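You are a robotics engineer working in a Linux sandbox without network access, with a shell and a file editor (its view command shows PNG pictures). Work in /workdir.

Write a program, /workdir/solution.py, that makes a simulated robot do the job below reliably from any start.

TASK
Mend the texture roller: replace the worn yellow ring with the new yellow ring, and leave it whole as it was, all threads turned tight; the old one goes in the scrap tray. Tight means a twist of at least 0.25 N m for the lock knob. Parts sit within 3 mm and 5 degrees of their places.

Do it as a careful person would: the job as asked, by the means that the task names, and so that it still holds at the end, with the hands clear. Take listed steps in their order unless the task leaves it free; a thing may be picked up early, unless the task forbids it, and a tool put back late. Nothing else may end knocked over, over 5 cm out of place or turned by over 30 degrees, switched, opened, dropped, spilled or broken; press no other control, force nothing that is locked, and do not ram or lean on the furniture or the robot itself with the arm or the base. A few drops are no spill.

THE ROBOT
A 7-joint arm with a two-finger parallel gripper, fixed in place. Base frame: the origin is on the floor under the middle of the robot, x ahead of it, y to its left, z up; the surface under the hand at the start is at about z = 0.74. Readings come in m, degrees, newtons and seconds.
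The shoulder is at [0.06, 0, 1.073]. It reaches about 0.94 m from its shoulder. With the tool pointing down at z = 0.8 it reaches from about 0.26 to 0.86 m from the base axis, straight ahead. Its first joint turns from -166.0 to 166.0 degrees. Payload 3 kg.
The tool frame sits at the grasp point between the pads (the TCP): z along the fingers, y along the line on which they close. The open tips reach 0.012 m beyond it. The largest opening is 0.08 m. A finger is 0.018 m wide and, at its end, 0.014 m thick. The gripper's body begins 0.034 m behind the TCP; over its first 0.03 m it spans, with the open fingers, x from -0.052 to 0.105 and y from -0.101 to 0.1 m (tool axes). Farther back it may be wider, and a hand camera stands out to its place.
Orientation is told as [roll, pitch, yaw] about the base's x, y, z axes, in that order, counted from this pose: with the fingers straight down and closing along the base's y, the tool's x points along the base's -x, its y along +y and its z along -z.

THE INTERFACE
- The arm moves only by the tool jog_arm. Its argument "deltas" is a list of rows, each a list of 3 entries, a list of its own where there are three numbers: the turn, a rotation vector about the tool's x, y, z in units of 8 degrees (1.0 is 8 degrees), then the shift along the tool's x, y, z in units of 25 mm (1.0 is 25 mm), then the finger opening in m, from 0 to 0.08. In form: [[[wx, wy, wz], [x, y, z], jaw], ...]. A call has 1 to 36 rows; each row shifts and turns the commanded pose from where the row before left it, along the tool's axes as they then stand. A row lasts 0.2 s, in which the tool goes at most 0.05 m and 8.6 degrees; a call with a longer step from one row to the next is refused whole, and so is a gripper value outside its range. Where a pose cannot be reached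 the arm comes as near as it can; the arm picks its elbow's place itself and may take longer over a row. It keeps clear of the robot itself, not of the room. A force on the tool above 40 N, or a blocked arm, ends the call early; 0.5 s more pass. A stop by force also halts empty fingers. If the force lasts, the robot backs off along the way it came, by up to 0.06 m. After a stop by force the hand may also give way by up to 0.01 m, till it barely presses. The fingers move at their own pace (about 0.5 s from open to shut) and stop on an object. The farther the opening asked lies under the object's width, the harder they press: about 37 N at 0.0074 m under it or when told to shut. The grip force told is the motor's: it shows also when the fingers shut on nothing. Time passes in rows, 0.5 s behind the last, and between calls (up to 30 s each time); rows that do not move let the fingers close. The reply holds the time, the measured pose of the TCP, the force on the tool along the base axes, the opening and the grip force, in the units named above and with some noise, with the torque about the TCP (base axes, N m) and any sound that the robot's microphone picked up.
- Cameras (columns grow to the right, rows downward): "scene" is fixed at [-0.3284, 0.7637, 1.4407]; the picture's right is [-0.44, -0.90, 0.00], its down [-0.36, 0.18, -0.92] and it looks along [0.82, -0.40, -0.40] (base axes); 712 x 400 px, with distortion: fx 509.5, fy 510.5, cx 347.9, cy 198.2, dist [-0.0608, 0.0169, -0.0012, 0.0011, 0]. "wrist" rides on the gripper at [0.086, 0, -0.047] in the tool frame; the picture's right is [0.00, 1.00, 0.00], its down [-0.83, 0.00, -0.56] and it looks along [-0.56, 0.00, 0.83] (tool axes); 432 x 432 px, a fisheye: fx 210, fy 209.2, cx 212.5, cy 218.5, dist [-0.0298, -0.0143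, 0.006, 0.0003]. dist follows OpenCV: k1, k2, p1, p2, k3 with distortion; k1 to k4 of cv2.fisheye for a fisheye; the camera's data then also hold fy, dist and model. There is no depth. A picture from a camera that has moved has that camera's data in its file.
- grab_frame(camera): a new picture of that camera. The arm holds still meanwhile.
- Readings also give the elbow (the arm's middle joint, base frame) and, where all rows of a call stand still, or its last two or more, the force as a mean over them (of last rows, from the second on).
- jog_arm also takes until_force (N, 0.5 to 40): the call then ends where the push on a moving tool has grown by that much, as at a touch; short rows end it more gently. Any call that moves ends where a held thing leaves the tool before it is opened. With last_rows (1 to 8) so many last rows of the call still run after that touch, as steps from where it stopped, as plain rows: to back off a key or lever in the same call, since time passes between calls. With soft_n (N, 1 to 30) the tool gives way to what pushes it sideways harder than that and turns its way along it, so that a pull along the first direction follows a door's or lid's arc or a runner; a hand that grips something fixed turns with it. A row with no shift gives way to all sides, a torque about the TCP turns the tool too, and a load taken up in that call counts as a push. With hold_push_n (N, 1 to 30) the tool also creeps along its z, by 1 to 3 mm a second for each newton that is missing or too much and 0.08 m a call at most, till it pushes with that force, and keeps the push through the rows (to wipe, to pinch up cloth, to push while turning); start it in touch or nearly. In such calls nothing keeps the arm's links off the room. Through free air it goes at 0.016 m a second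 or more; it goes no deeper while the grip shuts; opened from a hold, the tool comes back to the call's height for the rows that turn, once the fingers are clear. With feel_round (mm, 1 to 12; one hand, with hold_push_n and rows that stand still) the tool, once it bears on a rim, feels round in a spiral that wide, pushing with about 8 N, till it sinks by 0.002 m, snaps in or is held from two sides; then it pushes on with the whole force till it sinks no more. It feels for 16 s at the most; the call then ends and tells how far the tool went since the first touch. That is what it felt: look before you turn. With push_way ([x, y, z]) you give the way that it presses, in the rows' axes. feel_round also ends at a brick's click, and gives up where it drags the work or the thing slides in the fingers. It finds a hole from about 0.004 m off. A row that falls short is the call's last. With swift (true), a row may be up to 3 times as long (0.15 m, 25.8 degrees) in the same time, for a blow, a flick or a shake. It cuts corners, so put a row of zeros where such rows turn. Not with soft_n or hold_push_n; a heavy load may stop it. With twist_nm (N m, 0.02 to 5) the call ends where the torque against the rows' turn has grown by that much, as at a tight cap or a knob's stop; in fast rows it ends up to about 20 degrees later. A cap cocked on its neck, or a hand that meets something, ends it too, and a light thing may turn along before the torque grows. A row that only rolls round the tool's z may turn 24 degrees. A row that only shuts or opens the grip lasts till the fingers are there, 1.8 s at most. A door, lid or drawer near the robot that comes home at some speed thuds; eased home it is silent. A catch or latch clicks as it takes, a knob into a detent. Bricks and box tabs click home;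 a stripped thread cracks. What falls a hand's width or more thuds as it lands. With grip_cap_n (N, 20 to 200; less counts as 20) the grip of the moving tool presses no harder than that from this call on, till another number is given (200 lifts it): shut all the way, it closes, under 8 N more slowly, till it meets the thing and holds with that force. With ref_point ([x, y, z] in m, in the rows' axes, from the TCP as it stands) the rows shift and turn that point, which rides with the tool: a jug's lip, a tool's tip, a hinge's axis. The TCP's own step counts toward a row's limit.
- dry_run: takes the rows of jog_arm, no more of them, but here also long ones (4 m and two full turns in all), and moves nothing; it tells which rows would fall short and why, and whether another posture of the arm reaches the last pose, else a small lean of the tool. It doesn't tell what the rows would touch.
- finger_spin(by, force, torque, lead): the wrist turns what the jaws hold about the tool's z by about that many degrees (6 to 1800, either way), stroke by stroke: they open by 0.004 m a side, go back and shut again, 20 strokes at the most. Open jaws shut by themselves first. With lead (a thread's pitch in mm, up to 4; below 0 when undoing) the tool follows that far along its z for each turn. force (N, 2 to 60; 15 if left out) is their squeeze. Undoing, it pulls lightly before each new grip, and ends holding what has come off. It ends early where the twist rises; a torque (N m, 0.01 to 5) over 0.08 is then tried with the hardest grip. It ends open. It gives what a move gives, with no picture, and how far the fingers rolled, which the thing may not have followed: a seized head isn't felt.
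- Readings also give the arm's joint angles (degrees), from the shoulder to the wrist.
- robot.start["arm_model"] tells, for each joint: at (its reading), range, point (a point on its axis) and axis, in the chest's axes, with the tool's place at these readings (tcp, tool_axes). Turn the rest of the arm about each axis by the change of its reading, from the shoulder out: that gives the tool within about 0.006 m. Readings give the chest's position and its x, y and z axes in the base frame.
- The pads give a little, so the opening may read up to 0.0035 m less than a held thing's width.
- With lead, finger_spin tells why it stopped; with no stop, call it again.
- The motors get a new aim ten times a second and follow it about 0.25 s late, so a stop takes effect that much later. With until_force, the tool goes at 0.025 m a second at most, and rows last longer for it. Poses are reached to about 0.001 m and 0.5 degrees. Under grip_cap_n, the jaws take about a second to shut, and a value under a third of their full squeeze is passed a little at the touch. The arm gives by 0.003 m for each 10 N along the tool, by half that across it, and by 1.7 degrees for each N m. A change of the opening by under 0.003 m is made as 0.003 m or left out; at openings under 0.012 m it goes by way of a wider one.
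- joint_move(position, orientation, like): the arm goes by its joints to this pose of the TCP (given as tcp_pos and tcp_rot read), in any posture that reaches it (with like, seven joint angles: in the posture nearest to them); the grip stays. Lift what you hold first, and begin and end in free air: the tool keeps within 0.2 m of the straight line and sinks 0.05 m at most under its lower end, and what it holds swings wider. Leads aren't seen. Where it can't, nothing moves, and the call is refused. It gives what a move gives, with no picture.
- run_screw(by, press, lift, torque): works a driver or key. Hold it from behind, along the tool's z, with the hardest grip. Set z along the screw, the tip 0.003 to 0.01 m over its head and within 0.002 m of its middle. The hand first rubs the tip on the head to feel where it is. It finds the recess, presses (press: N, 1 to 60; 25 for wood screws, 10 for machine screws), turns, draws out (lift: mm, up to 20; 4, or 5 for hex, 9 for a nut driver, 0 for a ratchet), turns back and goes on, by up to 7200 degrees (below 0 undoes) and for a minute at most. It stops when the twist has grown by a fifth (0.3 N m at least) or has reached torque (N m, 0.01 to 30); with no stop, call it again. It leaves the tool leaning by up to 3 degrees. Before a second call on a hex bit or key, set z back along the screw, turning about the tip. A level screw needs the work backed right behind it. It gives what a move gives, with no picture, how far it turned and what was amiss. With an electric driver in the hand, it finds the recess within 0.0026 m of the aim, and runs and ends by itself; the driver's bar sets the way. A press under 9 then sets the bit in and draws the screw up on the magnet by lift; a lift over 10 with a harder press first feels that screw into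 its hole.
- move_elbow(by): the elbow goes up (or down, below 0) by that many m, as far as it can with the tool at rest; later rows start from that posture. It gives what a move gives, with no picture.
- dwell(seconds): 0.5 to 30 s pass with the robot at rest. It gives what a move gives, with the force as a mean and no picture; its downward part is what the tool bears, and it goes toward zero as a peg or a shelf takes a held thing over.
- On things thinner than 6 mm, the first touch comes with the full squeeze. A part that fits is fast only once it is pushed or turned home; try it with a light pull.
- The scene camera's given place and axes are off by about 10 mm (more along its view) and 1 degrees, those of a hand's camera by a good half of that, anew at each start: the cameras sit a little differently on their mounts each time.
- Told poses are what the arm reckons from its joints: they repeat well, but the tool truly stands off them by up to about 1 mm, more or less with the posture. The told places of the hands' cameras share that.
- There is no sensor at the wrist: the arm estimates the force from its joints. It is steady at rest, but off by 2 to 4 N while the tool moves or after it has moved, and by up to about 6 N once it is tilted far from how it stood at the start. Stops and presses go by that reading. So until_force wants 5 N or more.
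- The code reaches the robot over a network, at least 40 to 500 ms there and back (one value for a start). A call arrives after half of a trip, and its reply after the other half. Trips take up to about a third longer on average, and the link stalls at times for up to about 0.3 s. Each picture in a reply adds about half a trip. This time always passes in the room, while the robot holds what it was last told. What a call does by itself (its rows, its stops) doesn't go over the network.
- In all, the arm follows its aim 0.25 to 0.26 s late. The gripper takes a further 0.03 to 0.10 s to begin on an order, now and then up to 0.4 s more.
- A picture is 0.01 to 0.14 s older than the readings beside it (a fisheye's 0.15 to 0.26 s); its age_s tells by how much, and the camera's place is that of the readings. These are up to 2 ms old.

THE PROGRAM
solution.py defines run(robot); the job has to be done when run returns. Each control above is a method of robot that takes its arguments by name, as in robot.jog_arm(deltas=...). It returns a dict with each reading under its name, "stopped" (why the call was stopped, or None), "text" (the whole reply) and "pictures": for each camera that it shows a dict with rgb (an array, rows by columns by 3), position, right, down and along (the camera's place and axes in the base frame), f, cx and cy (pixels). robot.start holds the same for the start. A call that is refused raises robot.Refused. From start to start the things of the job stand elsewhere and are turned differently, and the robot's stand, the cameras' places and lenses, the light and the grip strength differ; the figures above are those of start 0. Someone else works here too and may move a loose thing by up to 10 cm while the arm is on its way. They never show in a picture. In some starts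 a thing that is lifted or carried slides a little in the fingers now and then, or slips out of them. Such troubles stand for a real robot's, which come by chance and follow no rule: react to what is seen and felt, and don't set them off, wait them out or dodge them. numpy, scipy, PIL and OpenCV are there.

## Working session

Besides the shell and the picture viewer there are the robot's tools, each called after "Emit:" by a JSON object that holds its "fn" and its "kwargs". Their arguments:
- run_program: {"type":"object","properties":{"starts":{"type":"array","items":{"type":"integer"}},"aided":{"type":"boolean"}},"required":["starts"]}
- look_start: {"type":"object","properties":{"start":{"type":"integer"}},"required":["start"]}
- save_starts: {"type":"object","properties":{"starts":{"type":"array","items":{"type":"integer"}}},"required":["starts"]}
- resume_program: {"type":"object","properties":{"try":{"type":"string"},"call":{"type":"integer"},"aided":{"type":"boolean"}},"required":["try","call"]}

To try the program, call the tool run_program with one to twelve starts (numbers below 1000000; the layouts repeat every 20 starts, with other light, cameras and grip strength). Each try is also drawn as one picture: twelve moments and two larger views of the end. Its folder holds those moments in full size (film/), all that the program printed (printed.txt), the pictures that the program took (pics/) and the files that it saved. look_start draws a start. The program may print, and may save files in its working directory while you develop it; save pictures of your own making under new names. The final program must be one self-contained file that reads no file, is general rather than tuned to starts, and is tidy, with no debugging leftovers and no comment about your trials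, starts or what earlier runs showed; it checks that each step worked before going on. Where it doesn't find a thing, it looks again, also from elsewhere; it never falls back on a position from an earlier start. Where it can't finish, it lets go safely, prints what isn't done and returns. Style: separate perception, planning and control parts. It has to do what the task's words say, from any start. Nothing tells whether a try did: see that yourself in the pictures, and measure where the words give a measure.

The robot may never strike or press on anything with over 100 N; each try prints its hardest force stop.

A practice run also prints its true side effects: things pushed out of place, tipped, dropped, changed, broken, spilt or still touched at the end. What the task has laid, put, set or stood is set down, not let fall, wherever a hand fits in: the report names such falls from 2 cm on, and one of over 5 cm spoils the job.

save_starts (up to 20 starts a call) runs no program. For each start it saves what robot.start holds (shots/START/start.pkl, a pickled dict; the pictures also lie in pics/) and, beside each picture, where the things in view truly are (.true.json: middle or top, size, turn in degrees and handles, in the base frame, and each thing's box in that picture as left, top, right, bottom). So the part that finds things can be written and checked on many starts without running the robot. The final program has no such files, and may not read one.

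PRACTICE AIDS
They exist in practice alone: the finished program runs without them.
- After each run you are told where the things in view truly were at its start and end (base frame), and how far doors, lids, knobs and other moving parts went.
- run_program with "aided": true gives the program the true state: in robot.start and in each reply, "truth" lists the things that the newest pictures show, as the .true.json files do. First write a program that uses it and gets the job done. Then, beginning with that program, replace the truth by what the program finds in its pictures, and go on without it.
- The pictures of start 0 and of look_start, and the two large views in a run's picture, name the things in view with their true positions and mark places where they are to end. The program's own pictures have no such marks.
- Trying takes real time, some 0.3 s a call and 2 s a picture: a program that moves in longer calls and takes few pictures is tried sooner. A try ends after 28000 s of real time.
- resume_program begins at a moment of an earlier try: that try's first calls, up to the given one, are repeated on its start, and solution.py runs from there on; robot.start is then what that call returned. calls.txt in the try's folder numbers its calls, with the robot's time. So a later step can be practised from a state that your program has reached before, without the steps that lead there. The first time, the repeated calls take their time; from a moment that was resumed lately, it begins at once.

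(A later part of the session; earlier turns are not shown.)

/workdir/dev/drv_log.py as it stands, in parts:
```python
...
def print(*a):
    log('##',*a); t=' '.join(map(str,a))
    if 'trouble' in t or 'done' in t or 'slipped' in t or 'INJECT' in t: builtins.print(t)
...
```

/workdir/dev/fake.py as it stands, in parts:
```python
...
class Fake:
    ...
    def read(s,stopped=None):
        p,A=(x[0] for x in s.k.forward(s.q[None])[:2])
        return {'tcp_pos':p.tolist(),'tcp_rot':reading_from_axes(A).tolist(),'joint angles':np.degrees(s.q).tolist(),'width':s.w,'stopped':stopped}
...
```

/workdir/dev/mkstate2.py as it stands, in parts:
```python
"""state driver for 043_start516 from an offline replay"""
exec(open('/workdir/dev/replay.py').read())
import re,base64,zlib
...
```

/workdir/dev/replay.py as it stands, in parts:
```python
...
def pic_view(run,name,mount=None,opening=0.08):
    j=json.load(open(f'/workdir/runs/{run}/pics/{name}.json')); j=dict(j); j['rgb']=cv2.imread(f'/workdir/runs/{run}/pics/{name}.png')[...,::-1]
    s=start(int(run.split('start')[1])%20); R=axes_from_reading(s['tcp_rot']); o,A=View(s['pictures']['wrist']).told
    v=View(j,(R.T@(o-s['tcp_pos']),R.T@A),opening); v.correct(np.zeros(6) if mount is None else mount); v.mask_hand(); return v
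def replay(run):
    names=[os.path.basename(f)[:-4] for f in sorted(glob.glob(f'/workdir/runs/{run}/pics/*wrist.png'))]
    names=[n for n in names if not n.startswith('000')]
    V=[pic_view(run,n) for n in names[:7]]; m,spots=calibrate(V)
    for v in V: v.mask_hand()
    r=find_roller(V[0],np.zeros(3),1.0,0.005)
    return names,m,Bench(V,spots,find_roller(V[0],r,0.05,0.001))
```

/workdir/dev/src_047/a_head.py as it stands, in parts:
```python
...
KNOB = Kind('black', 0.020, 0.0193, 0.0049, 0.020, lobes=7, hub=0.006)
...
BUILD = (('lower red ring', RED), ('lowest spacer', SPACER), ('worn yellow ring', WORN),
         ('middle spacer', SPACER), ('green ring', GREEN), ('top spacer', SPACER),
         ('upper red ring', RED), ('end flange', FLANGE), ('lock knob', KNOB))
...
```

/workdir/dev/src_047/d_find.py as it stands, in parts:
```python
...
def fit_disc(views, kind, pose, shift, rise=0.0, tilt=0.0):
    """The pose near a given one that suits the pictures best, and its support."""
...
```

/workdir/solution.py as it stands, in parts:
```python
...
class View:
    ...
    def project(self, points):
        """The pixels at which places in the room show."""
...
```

Emit:
{"fn": "run_program", "kwargs": {"starts": [520,521,522,523,524,525,526,527,528,529]}}

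```text
start 520: the program ran to its end; ended at 1268 s after 358 calls; force stops 0; side effects: none; picture: runs/047_start520/film.png
truly, at the start (base frame, m): red ring middle [0.781, 0.216, 0.776], turned -45.0 degrees; white spacer middle [0.781, 0.216, 0.79], turned -45.0 degrees; new yellow ring middle [0.865, 0.35, 0.75], turned 142.0 degrees; white spacer middle [0.781, 0.216, 0.819], turned -45.0 degrees; green ring middle [0.781, 0.216, 0.834], turned -45.0 degrees; white spacer middle [0.781, 0.216, 0.848], turned -45.0 degrees; red ring middle [0.781, 0.216, 0.863], turned -45.0 degrees; end flange middle [0.781, 0.216, 0.878], turned -45.0 degrees; lock knob middle [0.781, 0.216, 0.893], turned -45.0 degrees; worn yellow ring middle [0.781, 0.216, 0.805], turned -45.0 degrees; scrap tray top [0.612, 0.428, 0.744], turned -45.0 degrees
truly, at the end (base frame, m): red ring middle [0.782, 0.216, 0.776], turned -45.0 degrees; white spacer middle [0.782, 0.216, 0.79], turned -45.0 degrees; new yellow ring middle [0.781, 0.215, 0.805], turned -124.0 degrees; white spacer middle [0.781, 0.216, 0.819], turned -120.0 degrees; green ring middle [0.782, 0.216, 0.834], turned -41.0 degrees; white spacer middle [0.782, 0.215, 0.848], turned -30.0 degrees; red ring middle [0.782, 0.216, 0.863], turned -60.0 degrees; end flange middle [0.782, 0.216, 0.878], turned -25.0 degrees; lock knob middle [0.781, 0.216, 0.893], turned -70.0 degrees; worn yellow ring middle [0.611, 0.428, 0.754], turned -62.0 degrees; scrap tray top [0.612, 0.428, 0.744], turned -45.0 degrees; scrap tray middle [0.612, 0.428, 0.757], turned -45.0 degrees
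look at the bench
take off the lock knob
take off the end flange
take off the upper red ring
take off the top spacer
take off the green ring
  the green ring has slipped out of the fingers
look for the green ring
lay the green ring straight
take off the middle spacer
take off the worn yellow ring
put the worn yellow ring in the scrap tray
  the worn yellow ring has slipped out of the fingers
look for the worn yellow ring
put the worn yellow ring in the scrap tray
put on the new yellow ring
put on the new yellow ring
put on the middle spacer
put on the green ring
  the green ring has slipped out of the fingers
look for the green ring
put on the green ring
put on the top spacer
put on the upper red ring
put on the end flange
put on the lock knob
turn the lock knob tight
look the work over
done

start 521: the program ran to its end; ended at 982 s after 303 calls; force stops 0; side effects: none; picture: runs/047_start521/film.png
truly, at the start (base frame, m): red ring middle [0.3, 0.755, 0.776], turned 0.0 degrees; white spacer middle [0.3, 0.755, 0.79], turned 0.0 degrees; new yellow ring middle [0.417, 0.71, 0.75], turned 29.0 degrees; white spacer middle [0.3, 0.755, 0.819], turned 0.0 degrees; green ring middle [0.3, 0.755, 0.834], turned 0.0 degrees; white spacer middle [0.3, 0.755, 0.848], turned 0.0 degrees; red ring middle [0.3, 0.755, 0.863], turned 0.0 degrees; end flange middle [0.3, 0.755, 0.878], turned 0.0 degrees; lock knob middle [0.3, 0.755, 0.893], turned 0.0 degrees; worn yellow ring middle [0.3, 0.755, 0.805], turned 0.0 degrees; scrap tray top [0.03, 0.785, 0.744], turned 0.0 degrees
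truly, at the end (base frame, m): red ring middle [0.3, 0.755, 0.776], turned 0.0 degrees; white spacer middle [0.3, 0.755, 0.79], turned 0.0 degrees; new yellow ring middle [0.299, 0.755, 0.805], turned 44.0 degrees; white spacer middle [0.3, 0.755, 0.819], turned -59.0 degrees; green ring middle [0.3, 0.755, 0.834], turned 16.0 degrees; white spacer middle [0.299, 0.756, 0.848], turned 44.0 degrees; red ring middle [0.3, 0.755, 0.863], turned -15.0 degrees; end flange middle [0.301, 0.755, 0.878], turned 1.0 degrees; lock knob middle [0.3, 0.755, 0.893], turned -7.0 degrees; worn yellow ring middle [0.032, 0.785, 0.754], turned 119.0 degrees; scrap tray top [0.03, 0.785, 0.744], turned 0.0 degrees; scrap tray middle [0.03, 0.785, 0.757], turned 0.0 degrees
look at the bench
take off the lock knob
take off the end flange
take off the upper red ring
take off the top spacer
take off the green ring
take off the middle spacer
take off the worn yellow ring
put the worn yellow ring in the scrap tray
put on the new yellow ring
put on the middle spacer
put on the green ring
put on the top spacer
  the top spacer has slipped out of the fingers
look for the top spacer
put on the top spacer
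put on the upper red ring
put on the end flange
put on the lock knob
turn the lock knob tight
look the work over
done

start 522: the program ran to its end; ended at 1023 s after 272 calls; force stops 0; side effects: none; picture: runs/047_start522/film.png
truly, at the start (base frame, m): red ring middle [0.357, 0.569, 0.776], turned -45.0 degrees; white spacer middle [0.357, 0.569, 0.79], turned -45.0 degrees; new yellow ring middle [0.684, 0.446, 0.75], turned 119.0 degrees; white spacer middle [0.357, 0.569, 0.819], turned -45.0 degrees; green ring middle [0.357, 0.569, 0.834], turned -45.0 degrees; white spacer middle [0.357, 0.569, 0.848], turned -45.0 degrees; red ring middle [0.357, 0.569, 0.863], turned -45.0 degrees; end flange middle [0.357, 0.569, 0.878], turned -45.0 degrees; lock knob middle [0.357, 0.569, 0.893], turned -45.0 degrees; worn yellow ring middle [0.357, 0.569, 0.805], turned -45.0 degrees; scrap tray top [0.187, 0.781, 0.744], turned -45.0 degrees
truly, at the end (base frame, m): red ring middle [0.357, 0.569, 0.776], turned -45.0 degrees; white spacer middle [0.357, 0.569, 0.79], turned -45.0 degrees; new yellow ring middle [0.357, 0.569, 0.805], turned 118.0 degrees; white spacer middle [0.358, 0.569, 0.819], turned -45.0 degrees; green ring middle [0.358, 0.569, 0.834], turned -45.0 degrees; white spacer middle [0.357, 0.569, 0.848], turned -29.0 degrees; red ring middle [0.358, 0.569, 0.863], turned -60.0 degrees; end flange middle [0.358, 0.569, 0.878], turned -45.0 degrees; lock knob middle [0.357, 0.569, 0.893], turned -86.0 degrees; worn yellow ring middle [0.187, 0.777, 0.754], turned -30.0 degrees; scrap tray top [0.187, 0.781, 0.744], turned -45.0 degrees; scrap tray middle [0.187, 0.781, 0.757], turned -45.0 degrees
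look at the bench
take off the lock knob
take off the end flange
take off the upper red ring
take off the top spacer
take off the green ring
take off the middle spacer
take off the worn yellow ring
put the worn yellow ring in the scrap tray
put on the new yellow ring
put on the middle spacer
put on the green ring
put on the top spacer
put on the upper red ring
put on the end flange
put on the lock knob
turn the lock knob tight
look the work over
done

start 523: the program ran to its end; ended at 1008 s after 268 calls; force stops 0; side effects: none; picture: runs/047_start523/film.png
truly, at the start (base frame, m): red ring middle [0.357, 0.569, 0.776], turned -45.0 degrees; white spacer middle [0.357, 0.569, 0.79], turned -45.0 degrees; new yellow ring middle [0.283, 0.448, 0.75], turned 57.0 degrees; white spacer middle [0.357, 0.569, 0.819], turned -45.0 degrees; green ring middle [0.357, 0.569, 0.834], turned -45.0 degrees; white spacer middle [0.357, 0.569, 0.848], turned -45.0 degrees; red ring middle [0.357, 0.569, 0.863], turned -45.0 degrees; end flange middle [0.357, 0.569, 0.878], turned -45.0 degrees; lock knob middle [0.357, 0.569, 0.893], turned -45.0 degrees; worn yellow ring middle [0.357, 0.569, 0.805], turned -45.0 degrees; scrap tray top [0.188, 0.781, 0.744], turned -45.0 degrees
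truly, at the end (base frame, m): red ring middle [0.357, 0.569, 0.776], turned -45.0 degrees; white spacer middle [0.357, 0.569, 0.79], turned -45.0 degrees; new yellow ring middle [0.357, 0.569, 0.805], turned 72.0 degrees; white spacer middle [0.357, 0.569, 0.819], turned -30.0 degrees; green ring middle [0.358, 0.569, 0.834], turned -61.0 degrees; white spacer middle [0.357, 0.569, 0.848], turned -45.0 degrees; red ring middle [0.358, 0.569, 0.863], turned -30.0 degrees; end flange middle [0.358, 0.568, 0.878], turned -76.0 degrees; lock knob middle [0.357, 0.569, 0.893], turned -47.0 degrees; worn yellow ring middle [0.188, 0.78, 0.754], turned 45.0 degrees; scrap tray top [0.188, 0.781, 0.744], turned -45.0 degrees; scrap tray middle [0.188, 0.781, 0.757], turned -45.0 degrees; leaflet middle [0.529, 0.821, 0.873], turned -35.0 degrees
look at the bench
take off the lock knob
take off the end flange
take off the upper red ring
take off the top spacer
take off the green ring
take off the middle spacer
take off the worn yellow ring
put the worn yellow ring in the scrap tray
put on the new yellow ring
put on the middle spacer
put on the green ring
put on the top spacer
put on the upper red ring
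put on the end flange
put on the lock knob
turn the lock knob tight
look the work over
done

start 524: the program ran to its end; ended at 1462 s after 324 calls; force stops 0; side effects: none; picture: runs/047_start524/film.png
truly, at the start (base frame, m): red ring middle [0.322, -0.534, 0.776], turned -135.0 degrees; white spacer middle [0.322, -0.534, 0.79], turned -135.0 degrees; new yellow ring middle [0.368, -0.654, 0.75], turned 145.0 degrees; white spacer middle [0.322, -0.534, 0.819], turned -135.0 degrees; green ring middle [0.322, -0.534, 0.834], turned -135.0 degrees; white spacer middle [0.322, -0.534, 0.848], turned -135.0 degrees; red ring middle [0.322, -0.534, 0.863], turned -135.0 degrees; end flange middle [0.322, -0.534, 0.878], turned -135.0 degrees; lock knob middle [0.322, -0.534, 0.893], turned -135.0 degrees; worn yellow ring middle [0.322, -0.534, 0.805], turned -135.0 degrees; scrap tray top [0.534, -0.364, 0.744], turned -135.0 degrees; scrap tray middle [0.534, -0.364, 0.757], turned -135.0 degrees
truly, at the end (base frame, m): red ring middle [0.321, -0.534, 0.776], turned -134.0 degrees; white spacer middle [0.322, -0.534, 0.79], turned -134.0 degrees; new yellow ring middle [0.322, -0.534, 0.805], turned 175.0 degrees; white spacer middle [0.321, -0.534, 0.819], turned -103.0 degrees; green ring middle [0.321, -0.533, 0.834], turned -150.0 degrees; white spacer middle [0.321, -0.533, 0.848], turned -165.0 degrees; red ring middle [0.322, -0.534, 0.863], turned -119.0 degrees; end flange middle [0.322, -0.534, 0.878], turned -150.0 degrees; lock knob middle [0.322, -0.534, 0.893], turned -53.0 degrees; worn yellow ring middle [0.534, -0.365, 0.754], turned 91.0 degrees; scrap tray top [0.534, -0.364, 0.744], turned -135.0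 degrees; scrap tray middle [0.534, -0.364, 0.757], turned -135.0 degrees
look at the bench
take off the lock knob
take off the end flange
take off the upper red ring
take off the top spacer
take off the green ring
take off the middle spacer
take off the worn yellow ring
put the worn yellow ring in the scrap tray
put on the new yellow ring
put on the middle spacer
put on the green ring
put on the top spacer
put on the upper red ring
put on the end flange
put on the lock knob
turn the lock knob tight
look the work over
  trouble: the lock knob was not all the way down
put on the lock knob
turn the lock knob tight
look the work over
done

start 525: the program ran to its end; ended at 1042 s after 303 calls; force stops 0; side effects: none; picture: runs/047_start525/film.png
truly, at the start (base frame, m): red ring middle [0.35, 0.655, 0.776], turned 0.0 degrees; white spacer middle [0.35, 0.655, 0.79], turned 0.0 degrees; new yellow ring middle [0.323, 0.771, 0.75], turned 64.0 degrees; white spacer middle [0.35, 0.655, 0.819], turned 0.0 degrees; green ring middle [0.35, 0.655, 0.834], turned 0.0 degrees; white spacer middle [0.35, 0.655, 0.848], turned 0.0 degrees; red ring middle [0.35, 0.655, 0.863], turned 0.0 degrees; end flange middle [0.35, 0.655, 0.878], turned 0.0 degrees; lock knob middle [0.35, 0.655, 0.893], turned 0.0 degrees; worn yellow ring middle [0.35, 0.655, 0.805], turned 0.0 degrees; scrap tray top [0.08, 0.685, 0.744], turned 0.0 degrees
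truly, at the end (base frame, m): red ring middle [0.35, 0.655, 0.776], turned 0.0 degrees; white spacer middle [0.35, 0.655, 0.79], turned 0.0 degrees; new yellow ring middle [0.349, 0.655, 0.805], turned 19.0 degrees; white spacer middle [0.35, 0.655, 0.819], turned -90.0 degrees; green ring middle [0.35, 0.655, 0.834], turned -15.0 degrees; white spacer middle [0.35, 0.655, 0.848], turned 31.0 degrees; red ring middle [0.35, 0.654, 0.863], turned -15.0 degrees; end flange middle [0.35, 0.654, 0.878], turned 15.0 degrees; lock knob middle [0.35, 0.655, 0.893], turned -21.0 degrees; worn yellow ring middle [0.082, 0.687, 0.754], turned 30.0 degrees; scrap tray top [0.08, 0.685, 0.744], turned 0.0 degrees; scrap tray middle [0.08, 0.685, 0.757], turned 0.0 degrees
look at the bench
take off the lock knob
take off the end flange
take off the upper red ring
take off the top spacer
take off the green ring
take off the middle spacer
take off the worn yellow ring
put the worn yellow ring in the scrap tray
put on the new yellow ring
put on the new yellow ring
put on the middle spacer
put on the green ring
put on the top spacer
put on the upper red ring
put on the end flange
put on the lock knob
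turn the lock knob tight
look the work over
done

start 526: the program ran to its end; ended at 1105 s after 286 calls; force stops 0; side effects: none; picture: runs/047_start526/film.png
truly, at the start (base frame, m): red ring middle [0.555, -0.2, 0.776], turned -90.0 degrees; white spacer middle [0.555, -0.2, 0.79], turned -90.0 degrees; new yellow ring middle [0.557, -0.335, 0.75], turned -59.0 degrees; white spacer middle [0.555, -0.2, 0.819], turned -90.0 degrees; green ring middle [0.555, -0.2, 0.834], turned -90.0 degrees; white spacer middle [0.555, -0.2, 0.848], turned -90.0 degrees; red ring middle [0.555, -0.2, 0.863], turned -90.0 degrees; end flange middle [0.555, -0.2, 0.878], turned -90.0 degrees; lock knob middle [0.555, -0.2, 0.893], turned -90.0 degrees; worn yellow ring middle [0.555, -0.2, 0.805], turned -90.0 degrees; scrap tray top [0.585, 0.07, 0.744], turned -90.0 degrees; scrap tray middle [0.585, 0.07, 0.757], turned -90.0 degrees
truly, at the end (base frame, m): red ring middle [0.555, -0.2, 0.776], turned -90.0 degrees; white spacer middle [0.555, -0.2, 0.79], turned -90.0 degrees; new yellow ring middle [0.555, -0.2, 0.805], turned -44.0 degrees; white spacer middle [0.555, -0.2, 0.819], turned -90.0 degrees; green ring middle [0.555, -0.199, 0.834], turned 180.0 degrees; white spacer middle [0.555, -0.199, 0.848], turned -76.0 degrees; red ring middle [0.555, -0.199, 0.863], turned -135.0 degrees; end flange middle [0.555, -0.2, 0.878], turned -105.0 degrees; lock knob middle [0.555, -0.2, 0.893], turned -89.0 degrees; worn yellow ring middle [0.586, 0.072, 0.754], turned -106.0 degrees; scrap tray top [0.585, 0.07, 0.744], turned -90.0 degrees; scrap tray middle [0.585, 0.07, 0.757], turned -90.0 degrees
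look at the bench
take off the lock knob
take off the end flange
take off the upper red ring
take off the top spacer
take off the green ring
take off the middle spacer
take off the worn yellow ring
put the worn yellow ring in the scrap tray
put on the new yellow ring
put on the middle spacer
  trouble: the middle spacer sits askew in the fingers
lay the middle spacer down
put on the middle spacer
put on the green ring
put on the top spacer
put on the upper red ring
put on the end flange
put on the lock knob
turn the lock knob tight
look the work over
done

start 527: the program ran to its end; ended at 1115 s after 305 calls; force stops 0; side effects: none; picture: runs/047_start527/film.png
truly, at the start (base frame, m): red ring middle [0.755, -0.2, 0.776], turned -90.0 degrees; white spacer middle [0.755, -0.2, 0.79], turned -90.0 degrees; new yellow ring middle [0.631, -0.096, 0.75], turned -174.0 degrees; white spacer middle [0.755, -0.2, 0.819], turned -90.0 degrees; green ring middle [0.755, -0.2, 0.834], turned -90.0 degrees; white spacer middle [0.755, -0.2, 0.848], turned -90.0 degrees; red ring middle [0.755, -0.2, 0.863], turned -90.0 degrees; end flange middle [0.755, -0.2, 0.878], turned -90.0 degrees; lock knob middle [0.755, -0.2, 0.893], turned -90.0 degrees; worn yellow ring middle [0.755, -0.2, 0.805], turned -90.0 degrees; scrap tray top [0.785, 0.07, 0.744], turned -90.0 degrees
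truly, at the end (base frame, m): red ring middle [0.755, -0.2, 0.776], turned -90.0 degrees; white spacer middle [0.755, -0.2, 0.79], turned -90.0 degrees; new yellow ring middle [0.756, -0.2, 0.805], turned -173.0 degrees; white spacer middle [0.755, -0.2, 0.819], turned -45.0 degrees; green ring middle [0.755, -0.2, 0.834], turned -61.0 degrees; white spacer middle [0.755, -0.2, 0.848], turned -98.0 degrees; red ring middle [0.755, -0.199, 0.863], turned -91.0 degrees; end flange middle [0.756, -0.201, 0.878], turned -90.0 degrees; lock knob middle [0.755, -0.2, 0.893], turned -104.0 degrees; worn yellow ring middle [0.787, 0.069, 0.754], turned 135.0 degrees; scrap tray top [0.785, 0.07, 0.744], turned -90.0 degrees; scrap tray middle [0.785, 0.07, 0.757], turned -90.0 degrees
look at the bench
take off the lock knob
take off the end flange
take off the upper red ring
  the upper red ring has slipped out of the fingers
look for the upper red ring
take off the top spacer
take off the green ring
take off the middle spacer
take off the worn yellow ring
put the worn yellow ring in the scrap tray
put on the new yellow ring
  the new yellow ring has slipped out of the fingers
look for the new yellow ring
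put on the new yellow ring
put on the middle spacer
put on the green ring
put on the top spacer
put on the upper red ring
put on the end flange
put on the lock knob
turn the lock knob tight
look the work over
done

start 528: the program ran to its end; ended at 970 s after 277 calls; force stops 0; side effects: none; picture: runs/047_start528/film.png
truly, at the start (base frame, m): red ring middle [0.569, 0.357, 0.776], turned -45.0 degrees; white spacer middle [0.569, 0.357, 0.79], turned -45.0 degrees; new yellow ring middle [0.79, 0.123, 0.75], turned 174.0 degrees; white spacer middle [0.569, 0.357, 0.819], turned -45.0 degrees; green ring middle [0.569, 0.357, 0.834], turned -45.0 degrees; white spacer middle [0.569, 0.357, 0.848], turned -45.0 degrees; red ring middle [0.569, 0.357, 0.863], turned -45.0 degrees; end flange middle [0.569, 0.357, 0.878], turned -45.0 degrees; lock knob middle [0.569, 0.357, 0.893], turned -45.0 degrees; worn yellow ring middle [0.569, 0.357, 0.805], turned -45.0 degrees; scrap tray top [0.4, 0.569, 0.744], turned -45.0 degrees
truly, at the end (base frame, m): red ring middle [0.569, 0.357, 0.776], turned -45.0 degrees; white spacer middle [0.569, 0.357, 0.79], turned -45.0 degrees; new yellow ring middle [0.569, 0.357, 0.805], turned -171.0 degrees; white spacer middle [0.57, 0.357, 0.819], turned -1.0 degrees; green ring middle [0.569, 0.358, 0.834], turned -61.0 degrees; white spacer middle [0.57, 0.357, 0.848], turned -45.0 degrees; red ring middle [0.569, 0.358, 0.863], turned -60.0 degrees; end flange middle [0.569, 0.357, 0.878], turned -45.0 degrees; lock knob middle [0.569, 0.357, 0.893], turned -50.0 degrees; worn yellow ring middle [0.401, 0.568, 0.754], turned -45.0 degrees; scrap tray top [0.4, 0.569, 0.744], turned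 -45.0 degrees; scrap tray middle [0.4, 0.569, 0.757], turned -45.0 degrees; leaflet middle [0.711, 0.677, 0.873], turned -64.0 degrees
look at the bench
take off the lock knob
take off the end flange
take off the upper red ring
take off the top spacer
take off the green ring
take off the middle spacer
take off the worn yellow ring
put the worn yellow ring in the scrap tray
put on the new yellow ring
put on the middle spacer
put on the green ring
put on the top spacer
put on the upper red ring
put on the end flange
put on the lock knob
turn the lock knob tight
look the work over
done

start 529: the program ran to its end; ended at 985 s after 274 calls; force stops 0; side effects: none; picture: runs/047_start529/film.png
truly, at the start (base frame, m): red ring middle [0.569, 0.428, 0.776], turned -45.0 degrees; white spacer middle [0.569, 0.428, 0.79], turned -45.0 degrees; new yellow ring middle [0.683, 0.363, 0.75], turned 106.0 degrees; white spacer middle [0.569, 0.428, 0.819], turned -45.0 degrees; green ring middle [0.569, 0.428, 0.834], turned -45.0 degrees; white spacer middle [0.569, 0.428, 0.848], turned -45.0 degrees; red ring middle [0.569, 0.428, 0.863], turned -45.0 degrees; end flange middle [0.569, 0.428, 0.878], turned -45.0 degrees; lock knob middle [0.569, 0.428, 0.893], turned -45.0 degrees; worn yellow ring middle [0.569, 0.428, 0.805], turned -45.0 degrees; scrap tray top [0.4, 0.64, 0.744], turned -45.0 degrees
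truly, at the end (base frame, m): red ring middle [0.569, 0.427, 0.776], turned -45.0 degrees; white spacer middle [0.569, 0.427, 0.79], turned -45.0 degrees; new yellow ring middle [0.569, 0.428, 0.805], turned 121.0 degrees; white spacer middle [0.569, 0.428, 0.819], turned -45.0 degrees; green ring middle [0.569, 0.428, 0.834], turned -31.0 degrees; white spacer middle [0.57, 0.428, 0.848], turned -45.0 degrees; red ring middle [0.569, 0.427, 0.863], turned -60.0 degrees; end flange middle [0.569, 0.427, 0.878], turned -45.0 degrees; lock knob middle [0.569, 0.428, 0.893], turned -56.0 degrees; worn yellow ring middle [0.402, 0.639, 0.754], turned -166.0 degrees; scrap tray top [0.4, 0.64, 0.744], turned -45.0 degrees; scrap tray middle [0.4, 0.64, 0.757], turned -45.0 degrees; leaflet middle [0.757, 0.664, 0.873], turned -55.0 degrees
look at the bench
take off the lock knob
take off the end flange
take off the upper red ring
take off the top spacer
take off the green ring
take off the middle spacer
take off the worn yellow ring
put the worn yellow ring in the scrap tray
put on the new yellow ring
put on the middle spacer
put on the green ring
put on the top spacer
put on the upper red ring
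put on the end flange
put on the lock knob
turn the lock knob tight
look the work over
done
```

```bash
cd /workdir; wc -l solution.py; ls dev | head -80; ls runs | tail -15; cat runs/047_start524/printed.txt | tail -30
```

```text
2077 solution.py
base.py
bench0.pkl
bench10.pkl
bench13.pkl
bench15.pkl
bench18.pkl
bench4.pkl
bench5.pkl
bench9.pkl
build.sh
cal0.pkl
cal10.pkl
cal13.pkl
cal15.pkl
cal18.pkl
cal4.pkl
cal5.pkl
cal9.pkl
cam.py
drv_log.py
drv_probe.py
drv_state.py
drv_stress.py
drv_stress2.py
drv_survey.py
ed.py
fake.py
holds.pkl
kin.py
lg.sh
load.py
lt.sh
mkset.py
mkstate.py
mkstate2.py
model.py
pins.py
replay.py
set_pins.pkl
sheet.py
showv.py
slips.py
sol_010.py
src_010
src_014
src_015
src_017
src_035
src_037
src_042
src_047
t1.py
t10.py
t11.py
t12.py
t13.py
t14.py
t15.py
t16.py
t17.py
t18.py
t2.py
t3.py
t4.py
t5.py
t6.py
t7.py
t8.py
t9.py
t_crisp.py
t_edge.py
t_ortho.py
t_ov.py
t_pins.py
t_pinv.py
t_reg.py
t_reg2.py
t_search.py
t_search2.py
t_starts.py
046_start467
046_start469
046_start472
046_start473
046_start479
047_start520
047_start521
047_start522
047_start523
047_start524
047_start525
047_start526
047_start527
047_start528
047_start529
look at the bench
take off the lock knob
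take off the end flange
take off the upper red ring
take off the top spacer
take off the green ring
take off the middle spacer
take off the worn yellow ring
put the worn yellow ring in the scrap tray
put on the new yellow ring
put on the middle spacer
put on the green ring
put on the top spacer
put on the upper red ring
put on the end flange
put on the lock knob
turn the lock knob tight
look the work over
  trouble: the lock knob was not all the way down
put on the lock knob
turn the lock knob tight
look the work over
done
```

```bash
cd /workdir; grep -n "def knob_is_home" -A60 solution.py | head -150; cat dev/replay.py
```

```text
902:    def knob_is_home(self, views):
903-        """Whether pictures from several sides show the knob level and all the way down."""
904-        seat = self.seat(KNOB, len(BUILD) - 1)
905-        pose, support = fit_disc(views, KNOB, seat, 0.001, 0.003)
906-        return support > 0.2 and pose.centre[2] < seat.centre[2] + 0.003
907-
908-# ======================================================================================
909-# Planning
910-# ======================================================================================
911-
912-def chain(a, b, radius, count):
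913-    """Balls (x, y, z, radius) in a row."""
914-    return np.c_[np.linspace(a, b, count), np.full(count, radius)]
915-
916-
917-def prism(outline, half_y, step):
918-    """Surface points (x, y, z, 0) of an x-z outline that is drawn out along y."""
919-    outline = np.array(outline, float)
920-    rim = np.vstack([np.linspace(a, b, int(np.linalg.norm(b - a) / step) + 1, endpoint=False)
921-                     for a, b in zip(outline, np.roll(outline, -1, 0))])
922-    inner = (rim + rim.mean(0))[::2] / 2
923-    slices = np.linspace(-half_y, half_y, 2 * int(half_y / step) + 3)
924-    return np.array([(x, y, z, 0) for y in slices for x, z in rim]
925-                    + [(x, y, z, 0) for y in (-half_y, half_y) for x, z in inner])
926-
927-
928-# The arm's outline: the hand in tool axes, the wrist and forearm from the wrist's centre.
929-HAND = np.vstack([
930-    prism([(-.018, -.035), (.018, -.035), (.031, -.085), (.029, -.104), (-.029, -.104),
931-           (-.031, -.085)], .102, .017),
932-    prism([(-.052, -.042), (-.029, -.042), (-.029, -.085), (-.052, -.085)], .022, .022),
933-    prism([(.108, -.065), (.083, -.084), (.071, -.064), (.095, -.044)], .016, .017),
934-    chain((.03, 0, -.09), (.08, 0, -.072), .007, 5),
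935-    chain((0, 0, -.125), (0, 0, -.16), .046, 2),
936-    chain((-.013, -.068, -.122), (.013, -.068, -.122), .024, 2),
937-    chain((0, .05, -.113), (0, .092, -.113), .018, 3)])
938-WRIST = np.vstack([chain((.088, 0, .03), (.088, 0, -.055), .048, 4),
939-                   chain((0, -.01, 0), (.044, -.01, 0), .05, 2)])
940-FOREARM = np.vstack([chain((0, .03, 0), (0, .08, 0), .056, 3),
941-                     chain((0, .09, -.05), (0, .075, -.15), .037, 4),
942-                     chain((0, .045, -.18), (0, 0, -.23), .058, 2),
943-                     chain((0, 0, -.28), (0, 0, -.34), .065, 2)])
944-FINGER_BALLS = 6
945-
946-# The mast on the robot's stand, with the room behind it; and the postures that take a hand
947-# from behind the robot over the shoulder to the front.
948-MAST = Block.standing(np.array([-0.65, 0.165, 0.0]), 0.0, (0.5, 0.02), 2.0)
949-OVER_THE_SHOULDER = np.radians([(140, -75, 0, 115, 0, 140, 70), (20, -75, 0, 115, 0, 140, 20),
950-                                (20, -20, 0, 125, 0, 75, 20)])
951-
952-
953-def least_step(slopes, error):
954-    """The smallest joint steps that make up for errors of the tool's pose."""
955-    damped = np.swapaxes(slopes, 1, 2) @ slopes + 1e-5 * np.eye(6)
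956-    return (slopes @ np.linalg.solve(damped, error[..., None]))[..., 0]
957-
958-
959-class Kinematics:
960-    """The arm's model. Joint angles are in radians, one posture to a row."""
961-
962-    def __init__(self, start):
"""offline views from a clean run's pics/"""
exec(open('/workdir/dev/load.py').read())
import os
def pic_view(run,name,mount=None,opening=0.08):
    j=json.load(open(f'/workdir/runs/{run}/pics/{name}.json')); j=dict(j); j['rgb']=cv2.imread(f'/workdir/runs/{run}/pics/{name}.png')[...,::-1]
    s=start(int(run.split('start')[1])%20); R=axes_from_reading(s['tcp_rot']); o,A=View(s['pictures']['wrist']).told
    v=View(j,(R.T@(o-s['tcp_pos']),R.T@A),opening); v.correct(np.zeros(6) if mount is None else mount); v.mask_hand(); return v
def replay(run):
    names=[os.path.basename(f)[:-4] for f in sorted(glob.glob(f'/workdir/runs/{run}/pics/*wrist.png'))]
    names=[n for n in names if not n.startswith('000')]
    V=[pic_view(run,n) for n in names[:7]]; m,spots=calibrate(V)
    for v in V: v.mask_hand()
    r=find_roller(V[0],np.zeros(3),1.0,0.005)
    return names,m,Bench(V,spots,find_roller(V[0],r,0.05,0.001))
```

```bash
cd /workdir; grep -n "knob_is_home" -B45 -A25 solution.py | sed -n 75,220p; grep -n "^def fit_disc" -A50 solution.py; ls runs/047_start524/pics | tail -24; tail -40 runs/047_start524/calls.txt | cut -c1-200
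```

```text
1951-        p = self.line_up(SEATS[index])
1952-        touched = arm.feel(at_height(arm.aim[0], p[2] - 0.01), 0.002)
1953-        for above, width in ((0.004, 4), (0.007, 5), (0.007, 7)):
1954-            if arm.p[2] > p[2] + above:
1955-                arm.feel_round(width)
1956-        if not touched or abs(arm.p[2] - p[2]) > 0.007:
1957-            raise Trouble(f'the {part.name} did not go down to its seat')
1958-        self.let_go()
1959-        bench.stack.append(part)
1960-
1961-    def start_knob(self):
1962-        """Set the knob on the stud, and press it there while its thread catches."""
1963-        arm, knob = self.arm, self.bench.wanted[-1]
1964-        if not self.fetch(knob):
1965-            return
1966-        p = self.line_up(STUD_TOP)
1967-        touched = arm.feel(at_height(arm.aim[0], p[2] - 0.009), 0.001)
1968-        sank = touched and arm.p[2] > p[2] - 0.002 and arm.feel_round(5)
1969-        if not -0.007 < arm.p[2] - p[2] < (0.001 if sank else -0.002):
1970-            raise Trouble('the lock knob did not meet its thread')
1971-        arm.roll_pressed()
1972-        if not arm.is_held_down():
1973-            raise Trouble('the lock knob did not catch its thread')
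1974-        self.let_go()
1975-        self.bench.stack.append(knob)
1976-
1977-    def tighten(self):
1978-        """Spin the knob down, and try once more that it is tight."""
1979-        for _ in range(4):
1980-            if self.spin_knob(0.019, 2.5, 2 * TIGHT_NM):
1981-                break
1982-        self.tight = any('torque asked for' in self.spin_knob(0.017, 0.25, margin * TIGHT_NM)
1983-                         for margin in (2, 1.6))
1984-        if not self.tight:
1985-            self.unscrew()
1986-            raise Trouble('the lock knob did not get tight')
1987-
1988-    def inspect(self):
1989-        """Look at the finished roller and into the tray."""
1990-        bench = self.bench
1991-        views = list(self.looks_down(self.round_roller((0.17, 145), (0.17, 215)), 0.33))
1992-        if not any(roller_match(view, bench.axis[None, None]) > 0.3 for view in views):
1993-            raise Trouble('the rings do not show in their order')
1994:        if not bench.knob_is_home(views):
1995-            self.unscrew()
1996-            raise Trouble('the lock knob was not all the way down')
1997-        for view in self.looks_down([bench.tray.centre], 0.3):
1998-            bench.tray = find_tray([view], bench.tray.centre, 0.13)
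1999-            self.scrapped = (bench.tray is not None
2000-                             and bench.find_flat(view, bench.worn, bench.tray.centre, 0.05))
2001-        if not self.scrapped:
2002-            self.lose(bench.worn)
2003-            raise Trouble('the worn yellow ring is not seen in the scrap tray')
2004-        self.inspected = True
2005-
2006-    def next_step(self):
2007-        """A word on the step that comes next, and the step; None when the job is done."""
2008-        bench = self.bench
2009-        if bench is None:
2010-            return 'look at the bench', self.survey
2011-        if self.hold is not None:
2012-            return f'lay the {self.hold.part.name} down', self.lay
2013-        if bench.tray is None:
2014-            return 'look for the scrap tray', self.search_tray
2015-        for part in bench.loose:
2016-            if part.pose is None:
2017-                return f'look for the {part.name}', partial(self.search, part)
2018-        for part in bench.loose:
2019-            if not bench.lies_well(part) and not (part is bench.worn and self.scrapped):
543:def fit_disc(views, kind, pose, shift, rise=0.0, tilt=0.0):
544-    """The pose near a given one that suits the pictures best, and its support."""
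545-    sideways = circle(pose.axis[None], np.ones((1, 3)), 4)[0][0, :2]
546-
547-    def axes_of(rows):
548-        return unit(pose.axis + rows[..., 3:5] @ sideways)
549-
550-    def score(rows, blur):
551-        lobe = level(rows[:, 5])[:, :2] @ sideways if kind.lobes else None
552-        return np.mean([disc_support(view, kind, rows[:, :3], axes_of(rows), blur, lobe=lobe)
553-                        for view in views], 0)
554-
555-    turns = np.arange(3) * 120 / kind.lobes if kind.lobes else [0]
556-    spread = [shift, shift, rise, tilt, tilt, 6 if kind.lobes else 0]
557-    best, support = best_of(climb(score, np.r_[pose.centre, 0, 0, turn], spread) for turn in turns)
558-    return Pose(best[:3], kind.upward(axes_of(best))), support
559-
560-
561-def colours_at(view, kind, pose):
562-    """The colours in sight on a part, and those round it."""
563-    toward = unit(view.origin - pose.centre)
564-    slant, radial = toward @ pose.axis, circle(pose.axis[None], toward[None], 24)[0]
565-    if abs(slant) > 0.5:
566-        radii = kind.bore + np.array([0.35, 0.65])[:, None, None] * (kind.rim - kind.bore)
567-        surface = np.sign(slant) * kind.height / 2 * pose.axis + radii * radial
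568-    else:
569-        heights = np.linspace(-0.15, 0.3, 4)[:, None, None] * kind.height
570-        surface = heights * pose.axis + kind.rim * radial[:, np.arange(-4, 4)]
571-    halo = (kind.radius + 0.01) * circle(toward[None], np.ones((1, 3)), 24)[0]
572-    return [rgb[seen] for rgb, seen in (view.sample(pose.centre + at) for at in (surface, halo))]
573-
574-
575-def looks_like(view, kind, pose):
576-    """Whether the colours at a pose are those of a sort of part.
577-
578-    A part without a hue of its own may be tinged by what it lies on.
579-    """
580-    surface, around = colours_at(view, kind, pose)
581-    if len(surface) < 16 or len(around) < 6:
582-        return False
583-    hues = {hue: likeness(surface, hue).mean() for hue in HUES}
584-    red, _, blue = np.median(surface, 0)
585-    if kind.colour in HUES:
586-        sheen = {YELLOW: blue < 0.34 * red, WORN: blue > 0.22 * red}.get(kind, True)
587-        return sheen and hues[kind.colour] > 0.4 and hues[kind.colour] == max(hues.values())
588-    brightness = np.median(surface.mean(-1)) / (np.median(around.mean(-1)) + 1)
589-    shade = {'black': brightness < 1.0, 'pale': brightness > 0.8}.get(kind.colour, True)
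590-    return shade and all(hues[hue] < 0.3 + 0.4 * likeness(around, hue).mean() for hue in HUES)
591-
592-
593-def every_axis(kind, anyhow=True):
253_wrist.json
253_wrist.png
261_wrist.json
261_wrist.png
270_wrist.json
270_wrist.png
276_wrist.json
276_wrist.png
302_wrist.json
302_wrist.png
305_wrist.json
305_wrist.png
322_wrist.json
322_wrist.png
329_wrist.json
329_wrist.png
335_wrist.json
335_wrist.png
355_wrist.json
355_wrist.png
358_wrist.json
358_wrist.png
361_wrist.json
361_wrist.png
285 1213.5 s dwell
286 1213.7 s grab_frame
287 1221.5 s jog_arm
288 1223.5 s jog_arm
289 1224.7 s jog_arm
290 1227.0 s jog_arm
291 1229.6 s jog_arm
292 1230.8 s dwell
293 1230.9 s grab_frame
294 1237.1 s jog_arm
295 1238.0 s jog_arm
296 1239.6 s jog_arm
297 1243.6 s jog_arm
298 1244.8 s dwell
299 1245.0 s grab_frame
300 1250.8 s jog_arm
301 1254.3 s jog_arm
302 1258.0 s jog_arm
303 1259.9 s jog_arm
304 1261.4 s jog_arm
305 1262.5 s jog_arm
306 1263.4 s jog_arm
307 1317.9 s finger_spin
308 1318.8 s jog_arm
309 1383.1 s finger_spin
310 1384.0 s jog_arm
311 1429.3 s finger_spin
312 1430.2 s jog_arm
313 1442.7 s finger_spin
314 1444.0 s jog_arm
315 1446.2 s jog_arm
316 1447.3 s dwell
317 1447.7 s grab_frame
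318 1450.0 s jog_arm
319 1451.2 s dwell
320 1451.4 s grab_frame
321 1458.3 s jog_arm
322 1459.5 s dwell
323 1459.6 s grab_frame
324 1461.8 s jog_arm
```

```bash
cd /workdir; cat > /tmp/k524.py <<'EOF'
exec(open('/workdir/dev/replay.py').read())
import sys
for run in sorted(glob.glob('/workdir/runs/047_start*')):
    run=os.path.basename(run)
    names,m,bench=replay(run)
    pairs=[names[-3:-1]]
    if run.endswith('524'): pairs.insert(0,['302_wrist','305_wrist'])
    for pr in pairs:
        views=[pic_view(run,n,m) for n in pr]
        seat=bench.seat(KNOB,len(BUILD)-1)
        pose,support=fit_disc(views,KNOB,seat,0.001,0.003)
        print(run,pr,'support %.2f'%support,'d',np.round((pose.centre-seat.centre)*1000,1),[np.round(v.origin,2) for v in views],flush=True)
EOF
timeout 550 python3 /tmp/k524.py
```

```text
047_start520 ['388_wrist', '392_wrist'] support 0.36 d [ 0.4  0.5 -0.7] [array([0.62, 0.27, 1.07]), array([0.67, 0.08, 1.07])]
047_start521 ['328_wrist', '331_wrist'] support 0.29 d [ 0.2  0.6 -1.2] [array([0.16, 0.65, 1.07]), array([0.35, 0.59, 1.07])]
047_start522 ['299_wrist', '302_wrist'] support 0.30 d [-0.4  1.1 -1.1] [array([0.21, 0.49, 1.08]), array([0.38, 0.4 , 1.08])]
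047_start523 ['292_wrist', '295_wrist'] support 0.53 d [ 0.2 -0.1  0.4] [array([0.21, 0.49, 1.06]), array([0.39, 0.39, 1.06])]
047_start524 ['302_wrist', '305_wrist'] support 0.05 d [-0.1 -1.6 -3. ] [array([ 0.35, -0.37,  1.08]), array([ 0.17, -0.45,  1.08])]
047_start524 ['355_wrist', '358_wrist'] support 0.26 d [-0.9 -1.2 -3.8] [array([ 0.35, -0.37,  1.08]), array([ 0.17, -0.45,  1.08])]
047_start525 ['332_wrist', '335_wrist'] support 0.26 d [-0.   0.3 -0.4] [array([0.2 , 0.57, 1.08]), array([0.38, 0.5 , 1.08])]
047_start526 ['315_wrist', '318_wrist'] support 0.39 d [ 0.6 -0.6  0.4] [array([ 0.46, -0.06,  1.07]), array([ 0.39, -0.24,  1.07])]
047_start527 ['334_wrist', '337_wrist'] support 0.32 d [ 0.3  0.6 -0.1] [array([ 0.65, -0.07,  1.06]), array([ 0.59, -0.26,  1.06])]
047_start528 ['301_wrist', '304_wrist'] support 0.44 d [ 0.6  0.2 -1.4] [array([0.4 , 0.36, 1.05]), array([0.51, 0.2 , 1.05])]
047_start529 ['299_wrist', '302_wrist'] support 0.26 d [-0.1  1.1 -1.9] [array([0.4 , 0.41, 1.07]), array([0.52, 0.26, 1.08])]
```

```bash
cd /workdir; cat > /tmp/k524b.py <<'EOF'
exec(open('/workdir/dev/replay.py').read())
run='047_start524'
names,m,bench=replay(run)
seat=bench.seat(KNOB,len(BUILD)-1)
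tiles=[]
for n in ['302_wrist','305_wrist','355_wrist','358_wrist']:
    v=pic_view(run,n,m)
    uv=v.project(seat.centre[None]) if hasattr(v,'project') else None
    print(uv)
    u,w=np.array(uv[0] if isinstance(uv,tuple) else uv).reshape(-1)[:2]
    im=cv2.imread(f'/workdir/runs/{run}/pics/{n}.png')
    u,w=int(u),int(w)
    c=im[max(w-50,0):w+70,max(u-60,0):u+60]
    tiles.append(cv2.resize(c,(420,420),interpolation=cv2.INTER_CUBIC))
cv2.imwrite('/tmp/k524.png',np.vstack([np.hstack(tiles[:2]),np.hstack(tiles[2:])]))
EOF
python3 /tmp/k524b.py; grep -n "def disc_support" -A42 solution.py; ls runs/047_start524
```

```text
[[202.5521 368.557 ]]
[[329.0909 313.4666]]
[[ 64.5101 212.6298]]
[[193.6073 367.1895]]
500:def disc_support(view, kind, centres, axes, blur, count=48, lobe=None):
501-    """How well the outline of a part shows in a picture, for rows of poses.
502-
503-    lobe gives for each pose the direction of one of the rim's lobes.
504-    """
505-    toward = view.origin - centres
506-    slant = (unit(toward) * axes).sum(-1, keepdims=True)
507-    facing = np.where(slant < 0, -axes, axes)
508-    radial, tangent = circle(facing, toward, count)
509-    rim, along = kind.rim * radial, tangent
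510-    if lobe is not None:
511-        angle = kind.lobes * np.arctan2(-tangent @ lobe[..., None], radial @ lobe[..., None])
512-        rim = rim + 0.0014 * np.cos(angle) * radial
513-        along = tangent - 0.0014 * kind.lobes / kind.rim * np.sin(angle) * radial
514-    half, step = kind.height / 2, np.array([-0.3, 0, 0.3])[:, None, None]
515-    length = np.sqrt(1.001 - (tangent * unit(toward)[:, None]).sum(-1) ** 2)
516-    flanks, inner = [count // 4, 3 * count // 4], 0.6 * np.abs(slant)
517-
518-    def drum(rim, along, radius, bottom, top):
519-        """Points, tangents and weights of the outline of a piece between two heights."""
520-        middle, rise = centres + (bottom + top) / 2 * axes, (top - bottom) * facing
521-        wall_shows = (radial * toward[:, None]).sum(-1) > radius
522-        sides = np.concatenate((middle + step * rise)[:, :, None] + rim[:, flanks], 1)
523-        return [(middle[:, None] + rise[:, None] / 2 + rim, along,
524-                 radius * length * np.where(wall_shows, inner, 1)),
525-                (middle[:, None] - rise[:, None] / 2 + rim, along, radius * length * wall_shows),
526-                (sides, np.stack([facing] * 6, 1),
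527-                 np.tile(1 - slant ** 2, 6) * count * (top - bottom) / (6 * np.pi))]
528-
529-    lines = drum(rim, along, kind.rim, kind.hub - half, half)
530-    lines.append(((centres + half * facing)[:, None] + kind.bore * radial[:, ::2], tangent[:, ::2],
531-                  kind.rim * length[:, ::2] * slant ** 2))
532-    if kind.hub:
533-        for points, tangents, weights in drum(kind.radius / 2 * radial, tangent, kind.radius / 2,
534-                                              -half, kind.hub - half):
535-            under = (centres + (kind.hub - half) * axes)[:, None] - points
536-            past = (under * axes[:, None]).sum(-1) / np.where(np.abs(slant) < 0.01, 0.01, slant)
537-            out = np.linalg.norm(past[..., None] * unit(toward)[:, None] - under, axis=-1)
538-            shows = np.where(out > kind.rim, 1, 1.5 * inner * (slant < 0))
539-            lines.append((points, tangents, weights * shows))
540-    return view.support(*(np.concatenate(each, 1) for each in zip(*lines)), blur, closed=True)
541-
542-
calls.txt
film
film.png
pics
printed.txt
solution.py
```

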